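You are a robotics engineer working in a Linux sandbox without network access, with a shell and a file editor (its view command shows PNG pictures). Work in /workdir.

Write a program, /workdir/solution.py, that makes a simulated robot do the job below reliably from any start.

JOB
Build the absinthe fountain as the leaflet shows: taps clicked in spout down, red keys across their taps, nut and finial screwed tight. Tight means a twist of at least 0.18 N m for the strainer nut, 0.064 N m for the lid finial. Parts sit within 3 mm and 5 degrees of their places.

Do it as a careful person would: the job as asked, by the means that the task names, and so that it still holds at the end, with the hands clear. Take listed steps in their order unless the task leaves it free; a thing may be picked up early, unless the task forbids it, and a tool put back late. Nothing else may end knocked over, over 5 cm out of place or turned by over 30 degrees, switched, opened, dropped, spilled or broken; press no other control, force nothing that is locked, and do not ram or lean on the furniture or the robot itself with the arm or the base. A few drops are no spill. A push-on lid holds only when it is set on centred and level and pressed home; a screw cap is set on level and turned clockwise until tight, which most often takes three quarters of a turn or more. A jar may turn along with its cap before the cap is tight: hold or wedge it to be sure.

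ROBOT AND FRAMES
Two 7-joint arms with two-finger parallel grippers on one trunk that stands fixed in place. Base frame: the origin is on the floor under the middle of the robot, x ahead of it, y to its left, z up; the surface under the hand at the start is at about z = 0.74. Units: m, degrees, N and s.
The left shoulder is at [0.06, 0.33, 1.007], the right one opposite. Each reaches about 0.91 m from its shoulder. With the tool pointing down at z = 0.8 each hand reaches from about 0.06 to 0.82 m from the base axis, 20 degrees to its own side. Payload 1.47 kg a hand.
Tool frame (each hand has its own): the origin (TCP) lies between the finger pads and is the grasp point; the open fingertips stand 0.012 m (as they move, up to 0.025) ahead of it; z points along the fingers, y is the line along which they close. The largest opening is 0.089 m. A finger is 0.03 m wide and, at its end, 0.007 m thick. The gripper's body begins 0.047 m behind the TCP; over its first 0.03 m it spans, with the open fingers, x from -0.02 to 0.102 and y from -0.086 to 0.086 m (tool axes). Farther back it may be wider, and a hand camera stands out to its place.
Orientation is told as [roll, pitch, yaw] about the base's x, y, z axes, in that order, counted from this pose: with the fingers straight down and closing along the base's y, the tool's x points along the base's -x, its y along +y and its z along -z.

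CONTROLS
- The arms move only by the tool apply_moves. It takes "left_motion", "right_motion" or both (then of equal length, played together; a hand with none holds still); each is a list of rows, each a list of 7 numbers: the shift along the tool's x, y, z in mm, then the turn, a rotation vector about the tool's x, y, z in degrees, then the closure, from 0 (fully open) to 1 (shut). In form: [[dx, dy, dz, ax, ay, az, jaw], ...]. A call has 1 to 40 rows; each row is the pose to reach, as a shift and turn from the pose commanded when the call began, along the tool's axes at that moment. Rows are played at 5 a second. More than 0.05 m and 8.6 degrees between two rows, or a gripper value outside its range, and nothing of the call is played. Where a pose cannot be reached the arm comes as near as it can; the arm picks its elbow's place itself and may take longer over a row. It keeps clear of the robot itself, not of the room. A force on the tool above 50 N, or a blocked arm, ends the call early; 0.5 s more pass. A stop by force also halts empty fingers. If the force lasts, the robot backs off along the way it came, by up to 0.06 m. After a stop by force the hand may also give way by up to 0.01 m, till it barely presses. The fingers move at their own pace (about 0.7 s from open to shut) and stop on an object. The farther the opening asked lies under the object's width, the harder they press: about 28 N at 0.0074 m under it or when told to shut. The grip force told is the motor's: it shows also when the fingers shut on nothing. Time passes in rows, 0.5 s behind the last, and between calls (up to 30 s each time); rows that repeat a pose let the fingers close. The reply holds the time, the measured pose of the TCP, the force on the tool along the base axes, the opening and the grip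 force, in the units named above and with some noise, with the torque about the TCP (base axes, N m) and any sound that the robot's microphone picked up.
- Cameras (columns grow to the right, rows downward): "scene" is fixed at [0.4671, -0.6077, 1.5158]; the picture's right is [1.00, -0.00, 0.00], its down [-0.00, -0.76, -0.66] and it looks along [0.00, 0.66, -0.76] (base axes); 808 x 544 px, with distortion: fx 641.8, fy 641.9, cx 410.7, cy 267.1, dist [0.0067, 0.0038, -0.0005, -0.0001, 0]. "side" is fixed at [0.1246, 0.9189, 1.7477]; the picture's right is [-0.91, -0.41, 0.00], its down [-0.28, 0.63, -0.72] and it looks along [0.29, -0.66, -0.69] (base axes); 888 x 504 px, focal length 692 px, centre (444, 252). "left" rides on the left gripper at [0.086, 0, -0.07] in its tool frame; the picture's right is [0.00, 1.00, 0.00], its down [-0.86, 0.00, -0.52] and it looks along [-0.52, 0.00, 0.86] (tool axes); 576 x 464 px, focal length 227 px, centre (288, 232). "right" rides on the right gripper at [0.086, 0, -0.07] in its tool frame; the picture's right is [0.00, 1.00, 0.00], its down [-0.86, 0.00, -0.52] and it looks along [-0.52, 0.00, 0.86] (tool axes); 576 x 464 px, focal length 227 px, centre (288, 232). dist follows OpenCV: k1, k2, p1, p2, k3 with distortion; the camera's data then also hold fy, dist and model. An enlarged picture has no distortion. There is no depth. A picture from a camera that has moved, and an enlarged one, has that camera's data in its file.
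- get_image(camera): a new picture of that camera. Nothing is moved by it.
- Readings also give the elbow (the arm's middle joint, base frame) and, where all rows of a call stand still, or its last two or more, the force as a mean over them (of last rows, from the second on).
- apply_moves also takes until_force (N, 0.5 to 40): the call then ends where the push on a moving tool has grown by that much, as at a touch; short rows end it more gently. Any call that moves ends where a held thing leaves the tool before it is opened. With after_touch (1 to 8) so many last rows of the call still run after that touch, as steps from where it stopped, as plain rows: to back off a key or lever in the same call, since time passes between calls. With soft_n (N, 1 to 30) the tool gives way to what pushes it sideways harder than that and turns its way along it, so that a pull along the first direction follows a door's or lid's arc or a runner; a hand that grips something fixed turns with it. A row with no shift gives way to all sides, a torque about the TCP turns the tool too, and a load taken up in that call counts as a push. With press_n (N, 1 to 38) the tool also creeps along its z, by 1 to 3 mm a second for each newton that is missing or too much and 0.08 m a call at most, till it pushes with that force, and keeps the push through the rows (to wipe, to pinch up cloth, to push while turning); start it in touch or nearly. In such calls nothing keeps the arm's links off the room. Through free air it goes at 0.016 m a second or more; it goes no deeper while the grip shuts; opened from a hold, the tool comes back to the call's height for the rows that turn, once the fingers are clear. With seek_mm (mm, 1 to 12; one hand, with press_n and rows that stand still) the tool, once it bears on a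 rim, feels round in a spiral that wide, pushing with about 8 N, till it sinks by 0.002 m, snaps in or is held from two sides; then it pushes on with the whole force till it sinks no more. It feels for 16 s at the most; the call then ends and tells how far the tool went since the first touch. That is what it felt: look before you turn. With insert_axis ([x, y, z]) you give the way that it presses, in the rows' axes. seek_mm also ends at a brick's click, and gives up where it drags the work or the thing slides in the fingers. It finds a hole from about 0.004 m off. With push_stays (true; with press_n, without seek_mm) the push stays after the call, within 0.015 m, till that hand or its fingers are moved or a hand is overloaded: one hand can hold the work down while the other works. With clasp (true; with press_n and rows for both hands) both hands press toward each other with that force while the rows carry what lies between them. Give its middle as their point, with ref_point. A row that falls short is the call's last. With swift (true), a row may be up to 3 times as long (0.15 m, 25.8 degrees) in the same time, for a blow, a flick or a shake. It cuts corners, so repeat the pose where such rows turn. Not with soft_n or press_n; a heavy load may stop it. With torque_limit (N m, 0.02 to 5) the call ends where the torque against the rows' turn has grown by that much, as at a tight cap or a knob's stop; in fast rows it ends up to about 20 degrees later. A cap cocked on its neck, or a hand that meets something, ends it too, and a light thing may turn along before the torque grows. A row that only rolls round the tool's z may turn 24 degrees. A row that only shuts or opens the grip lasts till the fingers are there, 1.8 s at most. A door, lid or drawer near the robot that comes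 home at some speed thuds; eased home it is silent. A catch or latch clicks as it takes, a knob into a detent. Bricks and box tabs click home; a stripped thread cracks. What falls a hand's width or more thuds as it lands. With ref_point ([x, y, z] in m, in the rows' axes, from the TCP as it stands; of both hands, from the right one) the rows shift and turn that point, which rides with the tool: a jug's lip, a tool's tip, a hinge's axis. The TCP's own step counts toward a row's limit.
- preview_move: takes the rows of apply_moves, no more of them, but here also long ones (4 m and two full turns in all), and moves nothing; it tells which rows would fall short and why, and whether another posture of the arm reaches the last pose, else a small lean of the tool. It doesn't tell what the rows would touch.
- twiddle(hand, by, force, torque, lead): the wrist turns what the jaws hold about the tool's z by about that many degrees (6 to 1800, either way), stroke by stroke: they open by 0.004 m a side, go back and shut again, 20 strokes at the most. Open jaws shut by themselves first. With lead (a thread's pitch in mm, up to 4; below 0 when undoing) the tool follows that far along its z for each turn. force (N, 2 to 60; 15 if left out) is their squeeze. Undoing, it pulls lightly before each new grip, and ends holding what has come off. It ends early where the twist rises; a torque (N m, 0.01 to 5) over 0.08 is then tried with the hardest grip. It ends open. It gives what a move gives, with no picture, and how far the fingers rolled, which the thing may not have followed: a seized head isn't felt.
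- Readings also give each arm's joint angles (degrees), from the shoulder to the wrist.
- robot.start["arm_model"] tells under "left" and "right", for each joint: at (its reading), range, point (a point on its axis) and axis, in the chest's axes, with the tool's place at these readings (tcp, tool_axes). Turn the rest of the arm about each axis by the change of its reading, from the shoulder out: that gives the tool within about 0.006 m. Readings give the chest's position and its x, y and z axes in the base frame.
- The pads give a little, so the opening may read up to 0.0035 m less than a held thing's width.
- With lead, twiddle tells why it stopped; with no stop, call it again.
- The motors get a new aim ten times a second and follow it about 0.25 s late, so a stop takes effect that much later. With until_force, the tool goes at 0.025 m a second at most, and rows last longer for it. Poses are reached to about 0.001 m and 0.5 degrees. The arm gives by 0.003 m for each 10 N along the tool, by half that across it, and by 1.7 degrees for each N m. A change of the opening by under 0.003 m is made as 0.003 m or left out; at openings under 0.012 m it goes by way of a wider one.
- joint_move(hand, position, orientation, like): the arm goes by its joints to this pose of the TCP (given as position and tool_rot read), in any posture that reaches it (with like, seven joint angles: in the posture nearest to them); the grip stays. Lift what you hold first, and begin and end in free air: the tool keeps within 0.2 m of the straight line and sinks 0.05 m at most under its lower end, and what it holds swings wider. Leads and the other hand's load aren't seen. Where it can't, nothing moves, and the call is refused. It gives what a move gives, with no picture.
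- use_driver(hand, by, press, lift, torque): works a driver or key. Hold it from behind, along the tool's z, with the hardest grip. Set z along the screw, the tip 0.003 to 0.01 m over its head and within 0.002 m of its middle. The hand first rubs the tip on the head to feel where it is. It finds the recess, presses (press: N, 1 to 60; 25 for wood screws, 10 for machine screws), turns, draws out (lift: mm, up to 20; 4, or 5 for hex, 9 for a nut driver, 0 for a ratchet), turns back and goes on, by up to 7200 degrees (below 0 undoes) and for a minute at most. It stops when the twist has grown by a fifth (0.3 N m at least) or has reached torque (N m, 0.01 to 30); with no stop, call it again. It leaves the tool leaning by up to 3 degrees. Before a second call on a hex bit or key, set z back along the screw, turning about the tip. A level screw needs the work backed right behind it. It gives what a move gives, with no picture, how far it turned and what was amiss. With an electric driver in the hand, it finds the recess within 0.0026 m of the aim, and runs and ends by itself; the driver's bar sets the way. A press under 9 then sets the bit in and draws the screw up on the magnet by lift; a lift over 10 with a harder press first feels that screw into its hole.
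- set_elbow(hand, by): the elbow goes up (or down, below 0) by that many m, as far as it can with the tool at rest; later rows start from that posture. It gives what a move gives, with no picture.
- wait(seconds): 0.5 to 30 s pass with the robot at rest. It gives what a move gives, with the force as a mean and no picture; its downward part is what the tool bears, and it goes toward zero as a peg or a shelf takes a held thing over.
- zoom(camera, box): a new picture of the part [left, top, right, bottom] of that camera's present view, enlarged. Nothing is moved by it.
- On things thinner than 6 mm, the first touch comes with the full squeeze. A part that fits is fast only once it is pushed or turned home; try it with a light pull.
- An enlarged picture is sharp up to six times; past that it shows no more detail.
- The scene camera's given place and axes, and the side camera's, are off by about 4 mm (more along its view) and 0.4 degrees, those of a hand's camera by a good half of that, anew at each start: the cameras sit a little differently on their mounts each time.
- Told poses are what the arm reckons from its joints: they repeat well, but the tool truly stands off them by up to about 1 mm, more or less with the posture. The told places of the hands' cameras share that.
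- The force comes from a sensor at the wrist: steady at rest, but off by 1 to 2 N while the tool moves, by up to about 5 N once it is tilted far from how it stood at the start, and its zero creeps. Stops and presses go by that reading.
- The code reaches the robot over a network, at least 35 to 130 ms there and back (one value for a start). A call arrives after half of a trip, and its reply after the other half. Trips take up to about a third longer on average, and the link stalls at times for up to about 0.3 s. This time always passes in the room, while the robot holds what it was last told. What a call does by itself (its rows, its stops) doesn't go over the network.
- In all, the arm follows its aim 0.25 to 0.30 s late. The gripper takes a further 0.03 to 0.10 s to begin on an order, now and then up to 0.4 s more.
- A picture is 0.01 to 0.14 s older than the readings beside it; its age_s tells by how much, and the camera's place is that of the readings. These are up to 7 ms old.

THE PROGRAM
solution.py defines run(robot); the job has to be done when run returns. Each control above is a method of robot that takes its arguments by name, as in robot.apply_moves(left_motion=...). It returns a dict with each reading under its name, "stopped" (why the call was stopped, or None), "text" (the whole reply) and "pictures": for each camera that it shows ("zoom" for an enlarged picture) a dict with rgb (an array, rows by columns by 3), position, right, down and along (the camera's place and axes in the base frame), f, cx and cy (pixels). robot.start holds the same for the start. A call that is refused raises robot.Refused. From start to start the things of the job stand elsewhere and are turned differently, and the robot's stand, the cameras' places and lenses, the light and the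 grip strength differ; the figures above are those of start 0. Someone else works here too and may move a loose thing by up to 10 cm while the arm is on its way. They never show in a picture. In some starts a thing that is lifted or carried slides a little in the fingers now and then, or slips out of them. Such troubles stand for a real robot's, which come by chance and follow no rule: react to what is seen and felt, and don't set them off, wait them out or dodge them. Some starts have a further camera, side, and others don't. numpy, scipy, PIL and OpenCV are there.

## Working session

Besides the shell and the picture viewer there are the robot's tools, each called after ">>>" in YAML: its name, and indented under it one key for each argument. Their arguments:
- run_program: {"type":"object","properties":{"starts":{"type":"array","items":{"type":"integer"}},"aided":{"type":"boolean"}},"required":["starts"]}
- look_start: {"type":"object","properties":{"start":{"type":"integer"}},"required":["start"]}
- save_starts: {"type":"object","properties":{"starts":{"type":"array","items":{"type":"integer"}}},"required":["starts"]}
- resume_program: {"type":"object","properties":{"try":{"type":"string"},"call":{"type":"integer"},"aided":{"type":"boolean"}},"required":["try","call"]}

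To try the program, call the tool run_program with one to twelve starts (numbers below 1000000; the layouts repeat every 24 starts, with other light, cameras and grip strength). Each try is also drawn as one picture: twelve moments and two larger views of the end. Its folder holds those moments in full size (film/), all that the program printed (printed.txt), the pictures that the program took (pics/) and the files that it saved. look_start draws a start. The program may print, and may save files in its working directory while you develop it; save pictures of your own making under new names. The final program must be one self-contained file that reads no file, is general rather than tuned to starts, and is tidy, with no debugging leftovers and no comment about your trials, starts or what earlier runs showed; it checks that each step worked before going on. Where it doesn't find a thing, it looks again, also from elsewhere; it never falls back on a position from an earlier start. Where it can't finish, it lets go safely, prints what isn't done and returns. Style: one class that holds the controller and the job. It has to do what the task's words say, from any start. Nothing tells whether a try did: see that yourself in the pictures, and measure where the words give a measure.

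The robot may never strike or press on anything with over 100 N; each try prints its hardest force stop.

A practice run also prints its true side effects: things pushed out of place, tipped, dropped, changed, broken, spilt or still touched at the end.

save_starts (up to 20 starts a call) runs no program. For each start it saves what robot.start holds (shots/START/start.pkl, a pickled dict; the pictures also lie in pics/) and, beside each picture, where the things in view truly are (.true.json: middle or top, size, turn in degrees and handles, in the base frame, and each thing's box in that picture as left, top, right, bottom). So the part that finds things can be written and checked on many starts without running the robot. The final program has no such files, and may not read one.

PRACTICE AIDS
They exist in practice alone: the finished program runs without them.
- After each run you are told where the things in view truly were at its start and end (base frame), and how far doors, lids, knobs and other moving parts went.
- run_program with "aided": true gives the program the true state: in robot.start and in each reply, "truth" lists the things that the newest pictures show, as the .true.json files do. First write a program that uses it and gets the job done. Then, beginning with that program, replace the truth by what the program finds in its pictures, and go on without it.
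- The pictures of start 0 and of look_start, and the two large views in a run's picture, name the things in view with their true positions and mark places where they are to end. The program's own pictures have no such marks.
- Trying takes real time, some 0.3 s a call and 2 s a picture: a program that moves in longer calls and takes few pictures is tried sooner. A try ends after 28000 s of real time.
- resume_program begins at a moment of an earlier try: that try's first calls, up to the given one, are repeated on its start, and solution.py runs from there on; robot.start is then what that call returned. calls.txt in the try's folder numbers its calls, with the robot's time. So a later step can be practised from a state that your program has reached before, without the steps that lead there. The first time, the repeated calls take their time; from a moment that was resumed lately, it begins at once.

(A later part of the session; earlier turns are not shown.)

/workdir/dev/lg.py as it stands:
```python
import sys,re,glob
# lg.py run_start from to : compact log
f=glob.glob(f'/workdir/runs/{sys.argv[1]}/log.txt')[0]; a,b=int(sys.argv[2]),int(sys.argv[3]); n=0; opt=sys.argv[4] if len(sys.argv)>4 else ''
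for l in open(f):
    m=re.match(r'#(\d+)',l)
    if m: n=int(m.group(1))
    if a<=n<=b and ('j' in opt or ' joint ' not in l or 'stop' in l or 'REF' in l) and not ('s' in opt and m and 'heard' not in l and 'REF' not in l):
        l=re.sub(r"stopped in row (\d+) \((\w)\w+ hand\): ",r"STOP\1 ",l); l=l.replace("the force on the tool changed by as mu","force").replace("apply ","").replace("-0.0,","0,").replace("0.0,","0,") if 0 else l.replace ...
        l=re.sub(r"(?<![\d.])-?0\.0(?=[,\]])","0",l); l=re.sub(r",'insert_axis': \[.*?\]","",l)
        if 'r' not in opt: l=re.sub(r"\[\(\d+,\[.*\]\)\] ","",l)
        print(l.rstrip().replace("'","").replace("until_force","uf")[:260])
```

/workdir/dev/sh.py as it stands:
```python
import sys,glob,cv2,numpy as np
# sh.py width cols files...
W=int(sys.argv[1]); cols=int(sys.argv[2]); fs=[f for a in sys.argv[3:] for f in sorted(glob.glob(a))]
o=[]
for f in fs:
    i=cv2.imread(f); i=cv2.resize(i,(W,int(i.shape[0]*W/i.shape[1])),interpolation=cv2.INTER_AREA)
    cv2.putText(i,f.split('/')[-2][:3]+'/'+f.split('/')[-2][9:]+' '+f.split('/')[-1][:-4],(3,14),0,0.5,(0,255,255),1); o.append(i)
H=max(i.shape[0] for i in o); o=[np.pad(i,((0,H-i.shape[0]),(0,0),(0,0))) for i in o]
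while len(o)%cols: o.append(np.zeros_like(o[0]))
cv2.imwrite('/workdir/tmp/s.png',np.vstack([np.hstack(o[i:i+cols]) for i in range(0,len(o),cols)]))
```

```bash
cd /workdir && cat src/d_vision.py
```

```text
# ---------------------------------------------------------------- fitting solids to pictures

def make_view(picture, camera, blockers):
    """A picture as log-chroma and log-brightness, with its camera's pose and what stands in the way."""
    r, g, b = np.moveaxis(np.log(cv2.GaussianBlur(picture["rgb"].astype(np.float32), (0, 0), 0.8) + 10), -1, 0)
    return Record(colours=np.dstack([r - g, b - g, (r + g + b) / 5]), camera=camera, eye=camera[:3, 3], f=picture["f"],
                  centre=np.array([picture["cx"], picture["cy"]]) - 0.5, blockers=blockers)


def project(view, points):
    p = (points - view.eye) @ view.camera[:3, :3]
    return (p[..., :2] / np.maximum(p[..., 2:], 1e-3) * view.f + view.centre).astype(np.float32)


def sample(image, pixels):
    """The image's values at these pixels, zero outside of it."""
    values = ndimage.map_coordinates
    if image.ndim == 2:
        return values(image, [pixels[..., 1], pixels[..., 0]], order=1, output=np.float32)
    return np.stack([sample(image[..., i], pixels) for i in range(image.shape[2])], -1)


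def in_picture(view, points, border=3):
    pixels = project(view, points)
    return ((pixels > border) & (pixels < np.array(view.colours.shape[1::-1]) - 1 - border)).all(-1)


def trace(view, solids, blockers, reach):
    """The strongest picture edges within reach of each visible point on the solids' edges."""
    pixel = np.linalg.norm(solids["frame"][:, :3, 3].mean(0) - view.eye) / view.f
    points, tangents = edges(solids, view.eye, max(8 * pixel, MM) if pixel < 0.4 * MM else 3 * pixel)
    normals = np.cross(unit(points - view.eye), tangents)
    keep = in_picture(view, points) & (np.linalg.norm(normals, axis=1) > 0.25)
    keep[keep] = ~hidden(blockers, view.eye, points[keep], 0.3 * MM)
    points, tangents, normals = points[keep], tangents[keep], unit(normals[keep])
    n = int(reach / pixel) + 6
    across = points[:, None] + normals[:, None] * (np.arange(-n, n + 1) * pixel)[:, None]
    colours = sum(sample(view.colours, project(view, across + tangents[:, None] * k * pixel)) for k in (-2, 0, 2)) / 3
    change = np.linalg.norm(colours[:, 2:] - colours[:, :-2], axis=-1)
    left, middle, right = change[:, :-2], change[:, 1:-1], change[:, 2:]
    height = (change - ndimage.grey_opening(change, (1, 9)))[:, 1:-1]
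    height *= (middle >= left) & (middle > right) & in_picture(view, across[:, 2:-2], 5)
    place = np.arange(2 - n, n - 1) + (right - left) / (2 * np.maximum(2 * middle - left - right, 1e-6))
    best = np.argsort(-height, axis=1)[:, :5]
    height = np.take_along_axis(height, best, 1)
    return Record(points=points, normals=normals, pixel=pixel, offsets=np.take_along_axis(place, best, 1) * pixel,
                  strengths=height ** 2 / (height ** 2 + 0.04 ** 2))


def agreement(found, shifts, blur):
    """How well each picture edge agrees with model edges that are shifted along their normals."""
    return found.strengths * np.exp(-0.5 * ((shifts[..., None] - found.offsets) / np.hypot(blur, found.pixel)) ** 2)


def leverage(found, body):
    """How far each edge point moves along its normal for each of the body's free motions."""
    arm = found.points - apply(body.pose, body.pivot)
    return np.hstack([found.normals, np.cross(arm, found.normals)]) @ body.freedom


def nudge(body, amounts):
    motion, pivot = body.freedom @ amounts, apply(body.pose, body.pivot)
    body.pose = pose(pivot + motion[:3], Rotation.from_rotvec(motion[3:]).as_matrix()) @ pose(-pivot) @ body.pose
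    body.moved = body.moved + amounts


def make_body(solids, at, shifts, turns, axes=np.eye(3), pivot=None):
    """Solids to be fitted; shifts (mm) and turns (degrees) tell how unsure the pose is along and about the axes."""
    freedom = np.kron(np.eye(2), axes) * np.r_[np.ones(3) * shifts * MM, np.radians(np.ones(3) * turns)]
    pivot = solids["frame"][:, :3, 3].mean(0) if pivot is None else pivot
    return Record(solids=solids, pose=at, freedom=freedom, pivot=pivot, moved=np.zeros(6), quality=0.0, seen=0)


def best_guess(traces, levers, blurs, guesses, random):
    """The amounts of the free motions that put most edge points on picture edges, found by improving on the guesses."""
    count = sum(map(len, levers))
    for blur in blurs:
        scores = -0.004 * count * (guesses ** 2).sum(1)
        for found, lever in zip(traces, levers):
            every = len(lever) // 150 + 1
            few = Record(offsets=found.offsets[::every], strengths=found.strengths[::every], pixel=found.pixel)
            scores += every * agreement(few, guesses @ lever[::every].T, blur).max(-1).sum(-1)
        elite = guesses[np.argsort(-scores)[:20]]
        jitter = np.minimum(0.4, 0.6 * blur / np.sqrt(sum((lever ** 2).sum(0) for lever in levers) / (count + 1) + 1e-12))
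        guesses = np.vstack([elite, np.repeat(elite, 20, 0) + random.normal(size=(400, len(jitter))) * jitter])
    return elite[0]


def fit(views, bodies, slack=0.8 * MM):
    """Moves the bodies onto the edges in the views. Each view but the first may itself be off by the slack."""
    def look(body, reach):
        others = [moved(b.pose, opaque(b.solids)) for b in bodies if b is not body]
        return [trace(view, moved(pose(drift) @ body.pose, body.solids),
                      join(view.blockers, *[moved(pose(drift), other) for other in others]), reach)
                for view, drift in zip(views, drifts)]

    def place(body, spread, coarse, fine):
        radius = np.linalg.norm(surface(body.solids, 10 * MM) - body.pivot, axis=1).max()
        reach = 2.5 * spread * np.hypot(np.abs(body.freedom[:3]).max(), 0.7 * radius * np.abs(body.freedom[3:]).max())
        traces = look(body, np.clip(reach, 3 * MM, 25 * MM))
        nudge(body, best_guess(traces, [leverage(found, body) for found in traces], np.geomspace(max(reach / 8, coarse), fine, 5),
                               random.normal(size=(1200, 6)) * 1.2 * spread, random))

    drifts = np.zeros((len(views), 3))
    random = np.random.default_rng(0)
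    for body in bodies:
        place(body, 1, max(slack, 0.3 * MM), max(slack / 2, 0.3 * MM))
    if slack and len(views) > 1:
        for j, traces in enumerate(zip(*[look(body, 3 * slack) for body in bodies])):
            drifts[j] = slack * best_guess(traces, [found.normals * slack for found in traces], np.geomspace(slack / 2, 0.3 * MM, 3),
                                           random.normal(size=(600, 3)), random)
        for body in bodies:
            body.pose = pose(drifts[0]) @ body.pose
        drifts -= drifts[0].copy()
        for body in bodies:
            place(body, 0.4, 0.6 * MM, 0.3 * MM)

    size = 6 * len(bodies)
    for blurs in ((1.0, 0.7, 0.5), (0.5, 0.3, 0.2), (0.2, 0.2)):
        rows = []
        for i, body in enumerate(bodies):
            for j, found in enumerate(look(body, 2.5 * blurs[0] * MM)):
                lever = np.zeros((len(found.points), size + drifts.size))
                lever[:, 6 * i:6 * i + 6] = leverage(found, body)
                lever[:, size + 3 * j:size + 3 * j + 3] = found.normals * slack * (j > 0)
                rows.append((body, found, lever))
        before = np.r_[np.concatenate([body.moved for body in bodies]), drifts.ravel() / (slack + 1e-12)]
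        step = np.zeros(len(before))
        for blur in blurs:
            normal, pull = np.eye(len(step)), -before
            for _, found, lever in rows:
                match = agreement(found, lever @ step, blur * MM)
                target = np.take_along_axis(found.offsets, match.argmax(1)[:, None], 1)[:, 0]
                weighted = lever.T * match.max(1) / (0.4 * MM + 2 * found.pixel) ** 2
                normal, pull = normal + weighted @ lever, pull + weighted @ target
            step = np.linalg.solve(normal, pull)
        for i, body in enumerate(bodies):
            nudge(body, step[6 * i:6 * i + 6])
        drifts += step[size:].reshape(-1, 3) * slack
    for body in bodies:
        match = np.concatenate([agreement(found, lever @ step, 0.3 * MM).max(1) for b, found, lever in rows if b is body])
        body.quality, body.seen = match.sum() / (len(match) + 5), len(match)
    return drifts
```

```bash
cd /workdir && sed -n 60,213p src/d_wide.py
```

```text
    directions = circle(1, 0, 0.25)
    rim = skin[(skin @ directions.T).argmax(0)] * (1, 1, 0) + directions * 5 * MM
    lengths = np.r_[0, np.cumsum(np.linalg.norm(np.roll(rim, -1, 0) - rim, axis=1))]
    around = [np.interp(spaced(24, 1) * lengths[-1], lengths[:-1], rim[:, i], period=lengths[-1]) for i in range(3)]
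    return Record(inside=cloud[inside], around=np.stack(around, 1), raised=skin[:, 2].min() > 3 * MM,
                  colours=np.array([COLOUR[c] for c in solids["colour"][depth.argmin(0)[inside]]]))


def likeness(views, shape, places):
    """How much the views look as if the template stood at each of the places, from 0 to 1."""
    def spread(points):
        return points @ places[:, :3, :3].transpose(0, 2, 1) + places[:, None, :3, 3]

    shares, seen = poll(views, spread(shape.inside), shape.colours)
    filled = shares.sum((0, 2)) / (seen.sum((0, 2)) + 0.3 * len(shape.inside))
    shares, seen = poll(views, spread(shape.around), COLOUR["wood"])
    if shape.raised:
        shares = shares + poll(views, spread(shape.around), COLOUR["black"])[0]
    return filled * (shares.max(0).sum(1) + 1) / (seen.max(0).sum(1) + 2)


def cells(area, step, height):
    return np.stack(np.meshgrid(np.arange(*area[0], step), np.arange(*area[1], step), [height], indexing="ij"), -1)[:, :, 0]


def bare(views, points):
    """Whether some view sees wood through each point."""
    return poll(views, points, COLOUR["wood"])[0].max(0) > 0.6


def table_top(views):
    """The x and y limits of the wooden top, as far as the views show it."""
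    grid = cells(WORKSPACE, 5 * MM, TABLE)
    patches, _ = ndimage.label(ndimage.binary_opening(bare(views, grid), iterations=2))
    top = grid[patches == np.bincount(patches[patches > 0], minlength=2).argmax()]
    return np.stack([top.min(0), top.max(0)], 1)[:2]


def search(views, kind, area):
    """The likeliest poses of a kind within the area (x and y limits), best first: (likeness, pose)."""
    found = []
    for rest in RESTS[kind]:
        lying = resting(kind, rest)
        shape = template(moved(lying, SHAPES[kind]))
        reach = np.linalg.norm(shape.around, axis=1)
        grid = cells(area, np.clip(reach.min() / 5, 2 * MM, 5 * MM), TABLE).reshape(-1, 3)
        core = np.linalg.norm(shape.inside[:, :2], axis=1).argmin()
        shares, seen = poll(views, grid + shape.inside[core] * Z, shape.colours[core])
        grid = grid[shares.sum(0) > 0.3 * seen.sum(0)]
        grid = grid[bare(views, grid[:, None] + circle(reach.max() + 0.02 * shape.raised, 0, 1)).mean(1) > 0.3]
        yaws = np.arange(0, 360, 15 if np.ptp(reach) > 3 * MM else 360)
        scores = np.array([likeness(views, shape, pose(grid, rot(2, yaw))) for yaw in yaws])
        best, turned = scores.max(0), yaws[scores.argmax(0)]
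        while len(grid) and best.max() > 0.2:
            i = best.argmax()
            near = pose(grid[i], rot(2, turned[i])) @ NEARBY
            for _ in range(3):
                scores = likeness(views, shape, near)
                near = near[scores.argmax()] @ NEARBY
            found.append((scores.max() * (1 if rest is RESTS[kind][0] else 0.85), near[len(near) // 2] @ lying))
            best = best * (np.linalg.norm(grid - grid[i], axis=1) > 1.5 * reach.min()) * (best > best[i] - 0.3)
    return sorted(found, key=lambda entry: -entry[0])


def find_clutter(views, area, things):
    """Points on walls round whatever stands on or beside the wooden top and is none of the known things."""
    step = 10 * MM
    grid = cells(((area[0, 0] + step, 1.15), (-0.7, 0.7)), step, TABLE)
    wood, seen = poll(views, grid, COLOUR["wood"])
    known = cKDTree(skin_of(*things)[:, :2]).query(grid[..., :2])[0] < 15 * MM
    covered = ndimage.binary_opening((wood.sum(0) < 0.55 * seen.sum(0)) & ~known, np.ones((2, 2)))
    covered |= ndimage.binary_closing(covered, np.ones((7, 7))) & ~known
    heights = np.arange(0, 0.24, step)
    beside = area[1, 0] - grid[..., 1:2]
    filled = covered[..., None] & ((beside < -2 * step) | (heights < 1.5 * beside))
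    return (grid[:, :, None] + heights[:, None] * Z)[filled & ~ndimage.binary_erosion(filled)]


def middle(thing):
    skin = skin_of(thing)
    return (skin.min(0) + skin.max(0)) / 2


def on_table(thing, unsure, turns):
    """A thing to be fitted that may have slid (mm) and turned (degrees) on the table."""
    return make_body(SHAPES[thing.kind], thing.pose, (unsure, unsure, 0.6), (0, 0, turns))


def rate(views, kind, at, likely=1.0):
    """A thing fitted to wide views, with a score for how sure it is."""
    thing = make_thing(kind, at)
    body = on_table(thing, 3, 8)
    fit(views, [body], 1.2 * MM)
    thing.pose, thing.likely, thing.score = body.pose, likely, likely * body.quality
    return thing


def candidates(views, kind, area, count):
    """Things of a kind that the views may show."""
    found = [rate(views, kind, at, likely) for likely, at in search(views, kind, area)[:count + 3]]
    lying = [thing for thing in found if kind in ("nut", "finial") and abs(thing.pose[2, 2]) < 0.5]
    return found + [rate(views, kind, about(middle(thing), 180) @ thing.pose, thing.likely) for thing in lying[:2]]


def taps_in(views, holder):
    """The taps that the holder may hold, with their pegs to either side."""
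    return [rate(views, "tap", holder.pose @ turn(2, a) @ slot, 0.8) for a in (0, 180) for slot in TAP_SLOTS]


def follow_foot(views, area, built):
    """Shifts what is built to where the views show its foot."""
    for foot in [thing for thing in built if thing.kind == "foot"]:
        found = [rate(views, "foot", foot.pose)] + candidates(views, "foot", area, 1)
        ways = [(other.pose - foot.pose)[:3, 3] * (1, 1, 0) for other in found]
        scores = [other.score / other.likely - np.linalg.norm(way) for other, way in zip(found, ways)]
        for thing in built:
            thing.pose = pose(ways[np.argmax(scores)]) @ thing.pose


def recognise(views, area, known):
    """The things on the table besides the known ones; each keeps the other poses that it may be in as rivals."""
    def cover(things):
        for view in views:
            view.open &= uncovered(view, solids_of(*things))
            view.blockers = join(view.blockers, opaque(solids_of(*things)))

    def choose(found, count):
        for _ in range(count):
            best = max(found, key=lambda thing: thing.score, default=None)
            if best and best.score > 0.3:
                near = [np.linalg.norm(middle(thing) - middle(best)) < 20 * MM + 0.3 * np.ptp(SKINS[best.kind]) for thing in found]
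                best.rivals = [thing.pose for thing, close in zip(found, near)
                               if close and thing is not best and thing.score > 0.6 * best.score]
                found = [thing for thing, close in zip(found, near) if not close]
                things.append(best)
                if best.kind != "tap holder":
                    cover([best])

    def lacking(kind):
        return COUNT.get(kind, 1) - sum(thing.kind == kind for thing in known + things)

    things = []
    for view in views:
        view.open, view.blockers = uncovered(view, view.hands), view.hands
    follow_foot(views, area, known)
    cover(known)
    for kind in RESTS:
        if lacking(kind):
            choose(candidates(views, kind, area, lacking(kind)), lacking(kind))
        if things and things[-1].kind == kind == "tap holder":
            holder = things[-1]
            choose(taps_in(views, holder), lacking("tap"))
            cover([holder])
    return things
```

```bash
cd /workdir && cat src/h_handling.py
```

```text
    # ------------------------------------------------------------ choosing how to get a thing to its seat

    def supports(self):
        """The things close over which the pads may have to reach."""
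        return skin_of(*[thing for thing in self.things if "holder" in thing.kind or (thing.built and thing.kind == "hub")])

    def options(self, kind, chosen, place, way, without=None, extra=()):
        """The stances of both hands for these grips on a thing at this place."""
        return {key: stance for hand in HANDS
                for key, stance in stances(hand, chosen, place @ SYMMETRY[kind], way, self.world(hand, without, extra)).items()}

    def holder(self, thing):
        return next((hand for hand, hold in self.held.items() if hold and hold.thing is thing), None)

    def picks(self, thing, places=(), extra=()):
        """The stances to pick a thing up with grips that also suit these places; for a held thing, the grip that it has.

        Where there is no other way, the pads come wide and askew, and turn the thing as they close.
        """
        hand = self.holder(thing)
        if hand:
            return {(hand, id(self.grips[hand])): Record(hand=hand, grip=self.grips[hand], cost=0.0)}
        for awkward, askew in ((False, 0), (True, 0), (False, 35), (False, -35)):
            chosen = grips(thing.kind, [thing.pose, *places], self.supports(), awkward)
            if askew:
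                chosen = [Record(**{**vars(grip), "spare": 44}) for grip in chosen]
            place = about(middle(thing), askew) @ thing.pose
            found = self.options(thing.kind, chosen, place, LIFT, extra=extra)
            for stance in found.values():
                stance.turned = np.linalg.inv(thing.pose) @ place @ SYMMETRY[thing.kind][stance.index]
            if found:
                break
        return found

    def seatings(self, thing, chosen, seat):
        return self.options(thing.kind, chosen, place_of(seat), leads(seat), thing)

    def choose(self, things, seats):
        """Shares the things out to the seats and gives the plan for the hardest pair; None if none can go straight there."""
        picks = [self.picks(thing) for thing in things]
        chosen = grips_of(stance for found in picks for stance in found.values())
        puts = [self.seatings(things[0], chosen, seat) for seat in seats]
        plans = {(i, j): pairs(picks[i], puts[j]) for i in range(len(things)) for j in range(len(seats))}
        costs = np.full((len(things), len(seats)), 50.0)
        for (i, j), found in plans.items():
            for plan in found:
                plan.thing, plan.seat = things[i], seats[j]
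                plan.cost += self.doubt * self.random.random()
                costs[i, j] = min(costs[i, j], plan.cost)
        for pair in sorted(zip(*linear_sum_assignment(costs)), key=lambda pair: -costs[pair]):
            found = plans[pair]
            best = cheapest([plan.cost for plan in found], lambda k: self.with_backing(found[k]))
            if best:
                return best
        return None

    def stem_grips(self, low):
        """The grips low on the stem, or else those on the stud at its top."""
        return [grip for grip in grips("foot", [self.foot.pose], self.supports()) if (grip.width > 10) == low]

    def with_backing(self, plan):
        """The plan with, for a tap, a stance in which the other hand holds the stem against the push."""
        if plan.thing.kind != "tap":
            return plan
        hand = OTHER[plan.put.hand]
        askew = np.array([0, -15, 15, 180, 165, 195])
        places = pose(self.foot.pose[:3, 3], rot(2, heading(outward(plan.seat)) + 90 + askew))
        pusher = arm_skin(plan.put.hand, plan.put.joints[0], 20)
        plan.backing = easiest(stances(hand, self.stem_grips(False), places, [], self.world(hand, extra=[pusher])).values())
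        if not plan.backing:
            return None
        plan.backing.place = places[plan.backing.index]
        plan.cost += plan.backing.cost
        return plan

    def free_spots(self, thing, count):
        """Places on the table with the most room round them, within easy reach and well off the fountain."""
        grid = cells(((self.area[0, 0] + 0.06, 0.76), (max(self.area[1, 0] + 0.06, -0.42), 0.4)), 10 * MM, TABLE).reshape(-1, 3)
        others = np.vstack([self.clutter, skin_of(*[other for other in self.things if other is not thing])])
        space = cKDTree(others[:, :2]).query(grid[:, :2])[0] - np.ptp(SKINS[thing.kind]) / 2
        worth = np.minimum(space, 0.05) - 0.1 * np.linalg.norm(grid[:, :2] - (0.52, 0), axis=1)
        worth += np.minimum(np.linalg.norm(grid - self.foot.pose[:3, 3], axis=1) - 0.21, 0)
        worth[space < 12 * MM] = -np.inf
        spots = []
        while len(spots) < count and worth.max() > -np.inf:
            spots.append(grid[worth.argmax()])
            worth[np.linalg.norm(grid - spots[-1], axis=1) < 0.08] = -np.inf
        return spots

    def stopover(self, thing, seats, rest):
        """A plan to put the thing down in this rest, such that it can be picked up for one of the seats, if any are given."""
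        kind, lying = thing.kind, resting(thing.kind, rest)
        level = pose(Z * TABLE) @ lying
        picks = self.picks(thing, [level])
        later = grips(kind, [level], self.supports())
        puts = {key: put for seat in seats for key, put in self.seatings(thing, later, seat).items()}
        if not picks or (seats and not puts):
            return None
        yaws = [0] if rest[0] is UPRIGHT and len(SYMMETRY[kind]) > 4 else np.arange(0, 360, 30)
        plans = []
        for spot, yaw in product(self.free_spots(thing, 4), self.random.permutation(yaws)):
            place = pose(spot, rot(2, yaw)) @ lying
            onward = [plan.cost for plan in pairs(self.options(kind, grips_of(puts.values()), place, LIFT, thing), puts)] if seats else [0]
            for plan in pairs(picks, self.options(kind, grips_of(picks.values()), place, [Z * 30 * MM], thing)) if onward else ():
                plan.cost += min(onward) + self.doubt * self.random.random()
                plan.thing, plan.place = thing, place
                plans.append(plan)
            if len({id(plan.place) for plan in plans}) >= 3:
                break
        return min(plans, key=lambda plan: plan.cost, default=None)

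    def relay(self, thing, seats):
        """A plan to pass the thing from a hand that can pick it up to the other, with a grip that suits one of the seats."""
        later = [choice.grips[0] for choice in grip_choices(thing.kind)]
        puts = [put for seat in seats for put in self.seatings(thing, later, seat).values()]
        symmetry = SYMMETRY[thing.kind][::1 + 5 * (len(SYMMETRY[thing.kind]) > 4)]
        choices = [Record(pick=pick, put=put, turned=turned, tool=turned @ put.grip.tool)
                   for pick, put, turned in product(self.picks(thing).values(), puts, symmetry) if pick.hand != put.hand]
        bounds = [c.pick.cost + c.pick.grip.cost + c.put.cost + c.put.grip.cost + 3 * (1 + c.pick.grip.tool[:3, 2] @ c.tool[:3, 2])
                  for c in choices]
        worlds = {hand: self.world(hand, thing) for hand in HANDS}
        places = pose(self.random.uniform((0.4, -0.12, TABLE + 0.14), (0.52, 0.12, TABLE + 0.22), (300, 3)),
                      Rotation.from_quat(self.random.normal(size=(300, 4))).as_matrix())
        found = []
        for i in np.argsort(bounds)[:600]:
            plan = choices[i]
            giver, taker = (plan.pick.hand, plan.pick.grip.tool, plan.pick.grip), (plan.put.hand, plan.tool, plan.put.grip)
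            plan.cost = bounds[i] + crowding(between_hands(giver[1:], taker[1:]) - MM)
            plan.thing, plan.meeting = thing, plan.cost < np.inf and meet(giver, taker, places, worlds)
            if plan.meeting:
                found.append(plan)
            if len(found) >= 8:
                break
        return min(found, key=lambda plan: plan.cost + plan.meeting.cost, default=None)

    # ------------------------------------------------------------ handling

    def grasp(self, hand, thing, grip, turned):
        """Closes a hand on a thing, which it regards as turned so."""
        self.close_on(hand, thing.pose @ turned @ grip.tool, grip)
        self.held[hand] = Record(thing=thing, offset=np.linalg.inv(grip.tool))

    def take(self, plan):
        """Picks a thing up from the table, unless it is held. Tells whether it has it; a close look may call for another plan."""
        thing, hand = plan.thing, plan.pick.hand
        if self.held[hand]:
            return True
        self.approach(plan.pick)
        if not self.confirm(hand, thing):
            return False
        self.grasp(hand, thing, plan.pick.grip, plan.pick.turned)
        if self.move(hand, pose(LIFT[0]) @ self.aim[hand], step=6 * MM):
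            raise Setback(f"the {thing.kind} doesn't lift freely")
        return True

    def put_down(self, plan):
        """Sets the held thing down on the table."""
        hand, thing = plan.put.hand, plan.thing
        self.travel(hand, plan.put.joints[-1])
        self.read_hold(hand, self.look_round(plan.put, [(thing, skin_of(thing))], skin_of(thing), 1))
        goal = plan.place @ SYMMETRY[thing.kind][plan.put.index] @ np.linalg.inv(self.held[hand].offset)
        self.move(hand, pose(Z * 8 * MM) @ goal, step=4 * MM, until_force=5)
        self.move(hand, pose(Z * -4 * MM) @ goal, step=MM, until_force=3)
        self.release(hand)
        thing.pose = plan.place

    def set_down(self, thing, seats=()):
        """Moves a thing to a free spot, upright if it can be, and fit to go on to one of the seats. Tells whether there is a way."""
        rests = [(UPRIGHT, 0)] + [rest for rest in RESTS[thing.kind] if rest[0] is not UPRIGHT]
        plan = next(filter(None, (self.stopover(thing, seats, rest) for rest in rests)), None)
        if plan and self.take(plan):
            self.put_down(plan)
        return bool(plan)

    def hand_over(self, thing, seats):
        """Picks a thing up and passes it to the other hand. Tells whether there is a way."""
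        plan = self.relay(thing, seats)
        if plan and self.take(plan):
            give, accept = plan.meeting.give, plan.meeting.accept
            self.travel(give.hand, give.joints[0])
            self.approach(accept)
            self.read_hold(give.hand, [self.picture(hand, skin_of(thing)) for hand in HANDS])
            self.grasp(accept.hand, thing, accept.grip, plan.turned)
            self.release(give.hand)
        return bool(plan)

    def make_way(self):
        """Parks the hands that hold nothing."""
        for hand in HANDS:
            if not self.held[hand]:
                self.park(hand)

    def fetch(self, kind):
        """Gets a thing of this kind into a hand, with a grip that suits a free seat, and gives the plan."""
        seats = seats_for(kind, self.fountain())
        for _ in range(6):
            self.make_way()
            things = list(filter(self.holder, self.loose(kind))) or self.loose(kind)
            if not things:
                raise Setback(f"no {kind} was found")
            plan = self.choose(things, seats)
            if plan:
                if self.take(plan):
                    return plan
            elif not (any(self.set_down(thing, seats) or self.hand_over(thing, seats) for thing in things) or any(map(self.set_down, things))):
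                raise Setback(f"no hand can get the {kind} to its seat")
        raise Setback(f"the {kind} won't lie so that it can be fitted")

    def hemmed_in(self, thing, ghosts):
        """Whether a loose thing would be in the way of these things to come, or hard to get at beside them."""
        if np.linalg.norm((thing.pose - ghosts[0].pose)[:3, 3]) > 0.22:
            return False
        if distance(solids_of(ghosts[0]), skin_of(thing)).min() < 6 * MM:
            return True
        pick = easiest(self.picks(thing, extra=[skin_of(*ghosts)]).values())
        return not pick or pick.cost + pick.grip.cost > 6

    def draw_nearer(self, way):
        """Slides the foot over the table by its stem."""
        passed = [skin_of(*[thing for thing in self.things if not thing.built]) - way]
        stance = easiest(self.options("foot", self.stem_grips(True), self.foot.pose, [], extra=passed).values())
        if not stance or room_for(moved(pose(way), solids_of(self.foot)), self.world("left", self.foot)) < 3 * MM:
            return
        hand = stance.hand
        self.approach(stance)
        self.close_on(hand, stance.tool, stance.grip)
        self.drawn_nearer = True
        self.play({hand: between(stance.tool, pose(way + Z * MM) @ stance.tool, 3 * MM, 5)})
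        self.relax(hand)
        self.relocate(self.foot, pose((self.tool(hand) - stance.tool)[:3, 3] * (1, 1, 0)) @ self.foot.pose)
        self.release(hand)
        self.read_foot()

    def make_room(self):
        """Moves aside the parts that the fountain would hem in, and draws the foot nearer if its far side is out of reach."""
        far = self.foot.pose[0, 3] > 0.69 and not self.drawn_nearer and len(self.fountain()) == 1
        way = -X * 38 * MM * far
        ghosts = [make_thing(thing.kind, pose(way) @ thing.pose) for thing in self.fountain()]
        for kind in LEAFLET:
            ghosts += [make_thing(kind, place_of(seat)) for seat in seats_for(kind, ghosts)]
            for thing in self.loose(kind):
                self.make_way()
                if self.hemmed_in(thing, ghosts):
                    self.set_down(thing)
        if far:
            self.make_way()
            self.draw_nearer(way)
```

```bash
cd /workdir && cat src/f_builder.py
```

```text
# ---------------------------------------------------------------- the controller and the job

class Setback(Exception):
    """Something went wrong that calls for a fresh look and another try."""


class FountainBuilder:
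    def __init__(self, robot):
        self.robot, self.reading = robot, robot.start
        self.random = np.random.default_rng(0)
        self.lenses = {hand: robot.start["pictures"][hand] for hand in HANDS}
        self.cameras = {}
        self.grips = {hand: None for hand in HANDS}
        self.held = {hand: None for hand in HANDS}
        self.jaws = {hand: FULL_OPENING for hand in HANDS}
        self.aim = {hand: self.tool(hand) for hand in HANDS}
        self.things = []
        self.area = np.array(WORKSPACE)
        self.clutter = cells(WORKSPACE, 15 * MM, TABLE + 0.2).reshape(-1, 3)
        self.snaps = 0
        self.doubt = 0.0
        self.surveyed = False
        self.drawn_nearer = False

    # ------------------------------------------------------------ readings

    def tool(self, hand):
        turned = Rotation.from_euler("xyz", self.reading[hand + "_tool_rot"], degrees=True).as_matrix()
        return pose(self.reading[hand + "_position"], turned @ DOWN)

    def joints(self, hand):
        return np.array(self.reading[hand + "_joint angles"], float)

    def opening(self, hand):
        return min(round(self.reading[hand + "_grip_width"] / MM), FULL_OPENING)

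    def force(self, hand):
        return np.array(self.reading[hand + "_ft_force"])

    def command(self, control, **arguments):
        """Calls a control, keeps its readings and notices what has left a hand. Tells whether it was stopped."""
        try:
            self.reading = getattr(self.robot, control)(**arguments)
        except self.robot.Refused as refusal:
            raise Setback(f"{control} was refused: {refusal}") from refusal
        stopped = self.reading["stopped"] or ""
        self.snaps += "snap" in self.reading["text"]
        for hand, hold in self.held.items():
            if hold:
                hold.thing.pose = self.tool(hand) @ hold.offset
                if self.opening(hand) < 2 or ("left the tool" in stopped and hand in stopped):
                    self.held[hand] = None
                    raise Setback(f"the {hold.thing.kind} slipped out of the {hand} hand")
        return bool(stopped)

    def rest(self, seconds=0.5):
        self.command("wait", seconds=seconds)

    def twist(self, hand, centre):
        """The mean torque on a hand about the vertical through the centre."""
        torques = []
        for _ in range(6):
            self.rest()
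            torques.append(self.reading[hand + "_moment"][2] + np.cross(self.tool(hand)[:3, 3] - centre, self.force(hand))[2])
        return np.mean(torques)

    def report(self, text):
        print(f"{self.reading['clock']:.0f} s: {text}")

    def all(self, kind):
        return [thing for thing in self.things if thing.kind == kind]

    def loose(self, kind):
        return [thing for thing in self.all(kind) if not thing.built]

    def fountain(self):
        return [thing for thing in self.things if thing.built]

    @property
    def foot(self):
        return self.all("foot")[0]

    # ------------------------------------------------------------ moving

    def play(self, ways, **options):
        """Plays rows for one hand or both, given as tool poses or as (tool pose, opening). Tells whether it was stopped."""
        motions = {}
        for hand, rows in ways.items():
            motion = motions[hand + "_motion"] = []
            for row in rows:
                tool, self.jaws[hand] = row if isinstance(row, tuple) else (row, self.jaws[hand])
                d, r = difference(self.aim[hand], tool)
                motion.append([*(d / MM).tolist(), *r.tolist(), float(np.clip(1 - self.jaws[hand] / FULL_OPENING, 0, 1))])
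            self.aim[hand] = tool
        stopped = True
        try:
            stopped = self.command("apply_moves", **motions, **options)
        finally:
            if stopped or "press_n" in options:
                self.aim.update({hand: self.tool(hand) for hand in ways})
        return stopped

    def move(self, hand, goal, step=15 * MM, swing=5.0, **options):
        """Moves the tool straight to the goal, with the grip as it is. Tells whether it stopped short."""
        tools = between(self.aim[hand], goal, step, swing)
        if any(self.play({hand: tools[first:first + 40]}, **options) for first in range(0, len(tools), 40)):
            return True
        d, r = difference(self.tool(hand), goal)
        if np.linalg.norm(d) < 4 * MM and np.linalg.norm(r) < 3:
            return False
        self.aim[hand] = self.tool(hand)
        return True

    def relax(self, *hands):
        """Takes the aim of these hands back to where they really are, so that they stop pushing."""
        self.play({hand: [pose((self.tool(hand) - self.aim[hand])[:3, 3] * t) @ self.aim[hand] for t in (0.3, 0.6, 1)] for hand in hands})

    def set_jaws(self, hand, opening):
        if opening:
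            self.held[hand] = None
        self.play({hand: [(self.aim[hand], opening)] * 2})

    def world(self, hand, without=None, extra=()):
        """The points that this hand has to keep off."""
        own = self.held[hand] and self.held[hand].thing
        things = [thing for thing in self.things if thing is not own and thing is not without]
        other = OTHER[hand]
        return cKDTree(np.vstack([self.clutter, skin_of(*things), arm_skin(other, self.joints(other), self.opening(other)), *extra]))

    def load(self, hand):
        """The hand's solids and those of what it holds, in the tool frame."""
        hold = self.held[hand]
        return join(gripper(self.opening(hand)), moved(hold.offset, SHAPES[hold.thing.kind]) if hold else NOTHING)

    def travel(self, hand, joints):
        """Takes the arm to a posture, round everything that is known."""
        way = route(hand, self.joints(hand), joints, self.load(hand), self.world(hand), self.random)
        if way is None:
            raise Setback(f"no way for the {hand} arm")
        for goal in way:
            start = self.joints(hand)
            count = int(np.ceil((np.abs(goal - start) / (35, 35, 50, 45, 60, 60, 120)).max() - 0.005))
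            for q in np.linspace(start, goal, count + 1)[1:]:
                tool = forward(hand, q)[0]
                turned = Rotation.from_matrix(tool[:3, :3] @ DOWN).as_euler("xyz", degrees=True)
                stopped = True
                try:
                    stopped = self.command("joint_move", hand=hand, position=tool[:3, 3].tolist(), orientation=turned.tolist(), like=q.tolist())
                finally:
                    self.aim[hand] = self.tool(hand) if stopped else tool
                if stopped:
                    raise Setback(f"the {hand} arm was stopped on its way")

    def park(self, hand):
        out_of_the_way = pose((0.36, 0.48 * SIDE[hand], 1.12), rot(2, 180 + 20 * SIDE[hand]) @ rot(1, 10) @ DOWN)
        self.travel(hand, follow(hand, out_of_the_way[None, None])[1][0, 0])

    def approach(self, stance):
        """Takes an empty hand to where it stands back from its grip, with the jaws wide enough to see past."""
        roomy = room(stance.hand, stance.joints[2], gripper(50), self.world(stance.hand)) > 5 * MM
        self.set_jaws(stance.hand, max(opening_for(stance.grip), 50 * roomy))
        self.travel(stance.hand, stance.joints[2])

    def close_on(self, hand, tool, grip):
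        """Brings the open pads to the tool pose and shuts them."""
        self.move(hand, tool @ shift(z=-BACK_OFF + 5))
        self.set_jaws(hand, opening_for(grip))
        self.grips[hand] = grip
        stopped = self.move(hand, tool @ shift(z=-8), step=5 * MM, until_force=6)
        stopped = stopped or self.move(hand, tool, step=2 * MM, until_force=6)
        if stopped and np.linalg.norm(difference(self.tool(hand), tool)[0]) > 2 * MM:
            raise Setback(f"the {hand} hand met something before it could grip")
        self.set_jaws(hand, 0)
        self.check_grip(hand)

    def check_grip(self, hand):
        width = self.grips[hand].width
        if not -4 < self.opening(hand) - width < 3:
            raise Setback(f"the {hand} hand closed to {self.opening(hand)} mm instead of {width}")

    def release(self, hand):
        """Lets go and backs off along the fingers, unless the hand is free already."""
        grip, self.grips[hand] = self.grips[hand], None
        if grip:
            self.set_jaws(hand, opening_for(grip))
            if self.move(hand, self.aim[hand] @ shift(z=-BACK_OFF), step=8 * MM):
                raise Setback(f"the {hand} hand was caught as it drew back")
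```

```bash
cd /workdir && python3 dev/lg.py 042_start6 0 400 s | cut -c1-200 | head -48
```

```text
== step sleeve at call 0 clock 0.0 real 0 cpu 0
   survey foot(721,-61,0;0.62) bowl(815,166,0;0.50) lid(652,278,0;0.68) sleeve(590,-310,0;0.59) hub(656,103,0;0.56) nut(646,-198,88;0.65) key(847,-221,0;0.52) key(787,-214,0;0.52) key(808,-322,0;0.52)
   m0044_01_foot q=0.69/446 d=[0.2,0.5,0] r=[0,0,29.4]
   m0044_02_foot q=0.73/446 d=[1.4,0.5,0.9] r=[0,0,14.9]
   m0044_03_foot q=0.73/449 d=[1.2,0.5,1.0] r=[0,0,0.4]
   m0044_04_foot q=0.72/449 d=[1.3,0.5,1.0] r=[0,0,-14.0]
   m0044_05_foot q=0.71/461 d=[1.0,0.6,1.1] r=[0,0,-27.6]
   m0044_06_foot q=0.53/442 d=[-0.2,0.5,0] r=[0,0,-0.5]
== step sleeve at call 44 clock 79.2 real 121 cpu 41
   m0103_07_foot q=0.64/685 d=[-0.3,-0.9,0.1] r=[0,0,24.5]
   m0103_08_foot q=0.65/683 d=[-0.2,-1.2,-0.5] r=[0,0,11.0]
   m0103_09_foot q=0.64/686 d=[-0.2,-1.1,-0.3] r=[0,0,0.8]
   m0103_10_foot q=0.64/686 d=[-0.3,-0.9,0.1] r=[0,0,-12.4]
   m0103_11_foot q=0.58/679 d=[-0.3,-0.7,0.4] r=[0,0,-0.8]
   m0103_12_foot q=0.56/683 d=[-0.2,-1.0,-0.3] r=[0,0,-6.5]
== take sleeve at [ 0.59  -0.31   0.741] w=31.6 right lean 50 cost 1.7 -> right lean 50 cost 1.2
   m0112_13_sleeve q=0.74/271 d=[0.5,-0.5,-0.4] r=[0,0,0]
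   m0131_14_sleeve q=0.60/339 d=[-0.6,0.6,-1.4] r=[0,0,0] q=0.47/450 d=[0.5,0.3,-6.2] r=[-7.6,2.3,3.0]
   m0142_15_sleeve q=0.62/458 d=[-0.7,-0.1,0.2] r=[0,0,1.5] q=0.63/424 d=[-3.6,-1.5,-25.3] r=[-8.3,12.0,3.4]
   m0153_16_sleeve q=0.59/475 d=[0,0.4,0.6] r=[0,0,-0.3] q=0.62/446 d=[3.1,1.2,-1.3] r=[-4.1,10.5,1.6]
== #155 267s SETBACK the sleeve cant be lined up
== step sleeve at call 155 clock 267.4 real 299 cpu 84
== take sleeve at [ 0.687 -0.065  0.96 ] w=31.6 held -> right lean 50 cost 1.2
   m0171_17_sleeve q=0.53/270 d=[0.3,0,-1.2] r=[0,0,0.7] q=0.62/425 d=[2.5,1.7,-0.6] r=[-3.3,9.7,1.2]
   m0181_18_sleeve q=0.63/446 d=[0.9,1.1,2.0] r=[0,0,0.6] q=0.63/400 d=[1.1,0.2,-1.6] r=[-0.1,0.4,-0.5]
== #187 336s SETBACK the right hand was caught as it drew back
== step sleeve at call 187 clock 336.4 real 367 cpu 96
   survey foot(689,-65,0;0.62) bowl(815,166,0;0.58) lid(651,278,0;0.75) hub(656,103,180;0.58) nut(646,-198,88;0.69) key(846,-221,0;0.64) key(808,-323,0;0.63) key(787,-214,0;0.63) key(526,-313,0;0.46) 
   m0268_19_foot q=0.50/754 d=[-3.3,-0.3,0.5] r=[0,0,11.1]
   m0268_20_foot q=0.53/765 d=[-2.9,-0.5,0.1] r=[0,0,14.1]
   m0268_21_foot q=0.53/794 d=[-0.7,-0.4,1.7] r=[0,0,2.1]
   m0268_22_foot q=0.53/775 d=[-2.6,-0.6,-0.1] r=[0,0,-7.8]
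   m0268_23_foot q=0.50/770 d=[-2.4,-0.6,-0.1] r=[0,0,-17.8]
   m0268_24_foot q=0.48/785 d=[-0.4,-0.4,1.2] r=[0,0,1.3]
== step sleeve at call 268 clock 542.1 real 677 cpu 293
   m0285_25_foot q=0.66/1174 d=[1.4,1.3,1.4] r=[0,0,0.5] q=0.66/403 d=[0.3,1.3,-1.7] r=[-0.5,0.4,-2.4]
   inspect sleeve [-0.3 -0.8 -0.2] [ 0.1  0.1 -3. ]
   m0303_26_foot q=0.59/992 d=[0.3,0.2,-0.1] r=[0,0,0.5] q=0.67/526 d=[0.3,-0.1,0.6] r=[0.3,-0.1,0.6]
   inspect sleeve [-0.1  0.8  0.1] [0.  0.2 0.3]
== #303 612s the sleeve is in place
== step hub at call 303 clock 612.0 real 730 cpu 305
== take hub at [0.656 0.103 0.766] w=54 right lean 50 cost 2.5 -> right lean 40 cost 2.6 STOPOVER
   m0342_27_hub q=0.90/219 d=[0,1.2,-0.9] r=[0,0,0.1]
   m0342_28_hub q=0.73/406 d=[-0.2,1.2,0] r=[0,0,0]
   m0358_29_hub q=0.63/469 d=[0.2,3.3,0.1] r=[-2.7,0.2,-0.3]
== take hub at [0.645 0.125 0.767] w=54 left lean 30 cost 1.5 -> left lean 60 cost 1.7
   m0375_30_hub q=0.68/231 d=[-0.5,-2.9,-0.8] r=[0,0,-0.1]
   m0397_31_hub q=0.68/244 d=[0.2,-0.3,1.9] r=[0,0,0.1] q=0.58/599 d=[0.8,0.1,1.8] r=[-0.1,-4.5,0]
```

```bash
cd /workdir && python3 dev/lg.py 042_start6 112 190 | cut -c1-170 | grep -v wait | head -80; python3 dev/sh.py 1400 1 runs/042_start6/m0131_14_sleeve.jpg runs/042_start6/m0142_15_sleeve.jpg runs/042_start6/m0153_16_sleeve.jpg
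```

```text
#113 197.9  r p=[543.4,-320.7,863.1] r=[-0.5,50.0,-168.3] F=[0.3,0.2,0.2] M=[-0.02,0.05,-0.02] w=50.0
#114 198.9  r p=[543.5,-320.6,863.1] r=[-0.5,50.0,-168.3] F=[-0.1,0.2,0] M=[-0.01,-0.01,-0.03] w=46.0
#115 201.4 {uf: 6} r p=[578.7,-312.9,832.8] r=[-0.5,50.0,-168.4] F=[0.6,0.1,0.1] M=[-0.01,0.06,-0.01] w=46.0
#116 202.8 {uf: 6} r p=[584.9,-312.3,827.6] r=[-0.5,50.0,-168.3] F=[0.5,0,0.1] M=[-0.01,0.05,0] w=46.0
#117 204.2  r p=[584.8,-312.2,827.7] r=[-0.5,50.0,-168.3] F=[0.3,0.6,0.2] M=[-0.02,0.03,-0.02] w=32.0
#118 206.4  r p=[585.1,-312.4,872.6] r=[-0.5,50.0,-168.4] F=[0.4,0.2,-1.2] M=[-0.01,0.03,-0.03] w=32.0
#120 209.6 {uf: 4} r p=[685.4,-71.5,1048.3] r=[1.2,50.1,-153.2] F=[0.1,0.3,-0.9] M=[-0.04,0,-0.05] w=32.4 STOP3 forcec
   m0131_14_sleeve q=0.60/339 d=[-0.6,0.6,-1.4] r=[0,0,0] q=0.47/450 d=[0.5,0.3,-6.2] r=[-7.6,2.3,3.0]
#132 232.6  r p=[680.0,-70.0,1026.8] r=[-10.4,54.7,-165.3] F=[-0.4,-0.3,-0.4] M=[-0.06,0.11,0] w=32.4
   m0142_15_sleeve q=0.62/458 d=[-0.7,-0.1,0.2] r=[0,0,1.5] q=0.63/424 d=[-3.6,-1.5,-25.3] r=[-8.3,12.0,3.4]
#143 250.1  r p=[676.2,-72.1,1049.2] r=[-24.1,67.6,-179.3] F=[0.3,0,-1.0] M=[0.01,0.03,0.01] w=32.4
   m0153_16_sleeve q=0.59/475 d=[0,0.4,0.6] r=[0,0,-0.3] q=0.62/446 d=[3.1,1.2,-1.3] r=[-4.1,10.5,1.6]
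#154 265.8  r p=[672.5,-73.0,1047.0] r=[-42.9,77.4,161.3] F=[-0.2,1.0,-0.8] M=[0.01,0.16,-0.04] w=32.4
#155 267.4  r p=[672.6,-73.2,1071.8] r=[-42.8,77.5,161.4] F=[0,0.4,-0.8] M=[-0.02,0.03,-0.08] w=32.4
== #155 267s SETBACK the sleeve cant be lined up
== step sleeve at call 155 clock 267.4 real 299 cpu 84
== take sleeve at [ 0.687 -0.065  0.96 ] w=31.6 held -> right lean 50 cost 1.2
#161 277.1 {uf: 4} r p=[671.9,-72.1,1049.2] r=[-43.8,77.6,160.1] F=[0.6,0.2,-0.6] M=[-0.03,0.06,-0.02] w=32.4
   m0171_17_sleeve q=0.53/270 d=[0.3,0,-1.2] r=[0,0,0.7] q=0.62/425 d=[2.5,1.7,-0.6] r=[-3.3,9.7,1.2]
#172 296.9  r p=[670.3,-74.2,1044.0] r=[-100.7,82.2,103.3] F=[0.9,0.6,-0.7] M=[0,0.04,-0.05] w=32.4
   m0181_18_sleeve q=0.63/446 d=[0.9,1.1,2.0] r=[0,0,0.6] q=0.63/400 d=[1.1,0.2,-1.6] r=[-0.1,0.4,-0.5]
#182 314.3  r p=[670.2,-73.8,1047.4] r=[-102.6,81.8,102.5] F=[0.5,0.4,-0.9] M=[0,0.02,-0.04] w=32.4
#183 322.9 {uf: 6} r p=[670.3,-73.9,966.7] r=[-102.7,81.8,102.4] F=[0.9,0.5,-1.0] M=[0,0.02,-0.02] w=32.4
#184 331.4 {uf: 6} r p=[670.5,-73.1,890.7] r=[-105.0,81.8,100.1] F=[-1.0,-0.5,4.0] M=[0,-0.02,0] w=32.4
#185 332.2 {uf: 6} r p=[670.7,-73.1,890.7] r=[-106.7,81.7,98.4] F=[-1.7,-0.7,6.7] M=[0.03,-0.03,-0.03] w=32.4
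#186 334.2  r p=[670.7,-73.1,890.7] r=[-106.7,81.7,98.4] F=[0.6,0.2,0.4] M=[-0.01,0.04,0] w=46.4
#187 336.4  r p=[616.0,-99.4,883.1] r=[-104.5,82.2,100.6] F=[0.6,0,0.3] M=[0,0.02,0.02] w=46.4
== #187 336s SETBACK the right hand was caught as it drew back
== step sleeve at call 187 clock 336.4 real 367 cpu 96
```

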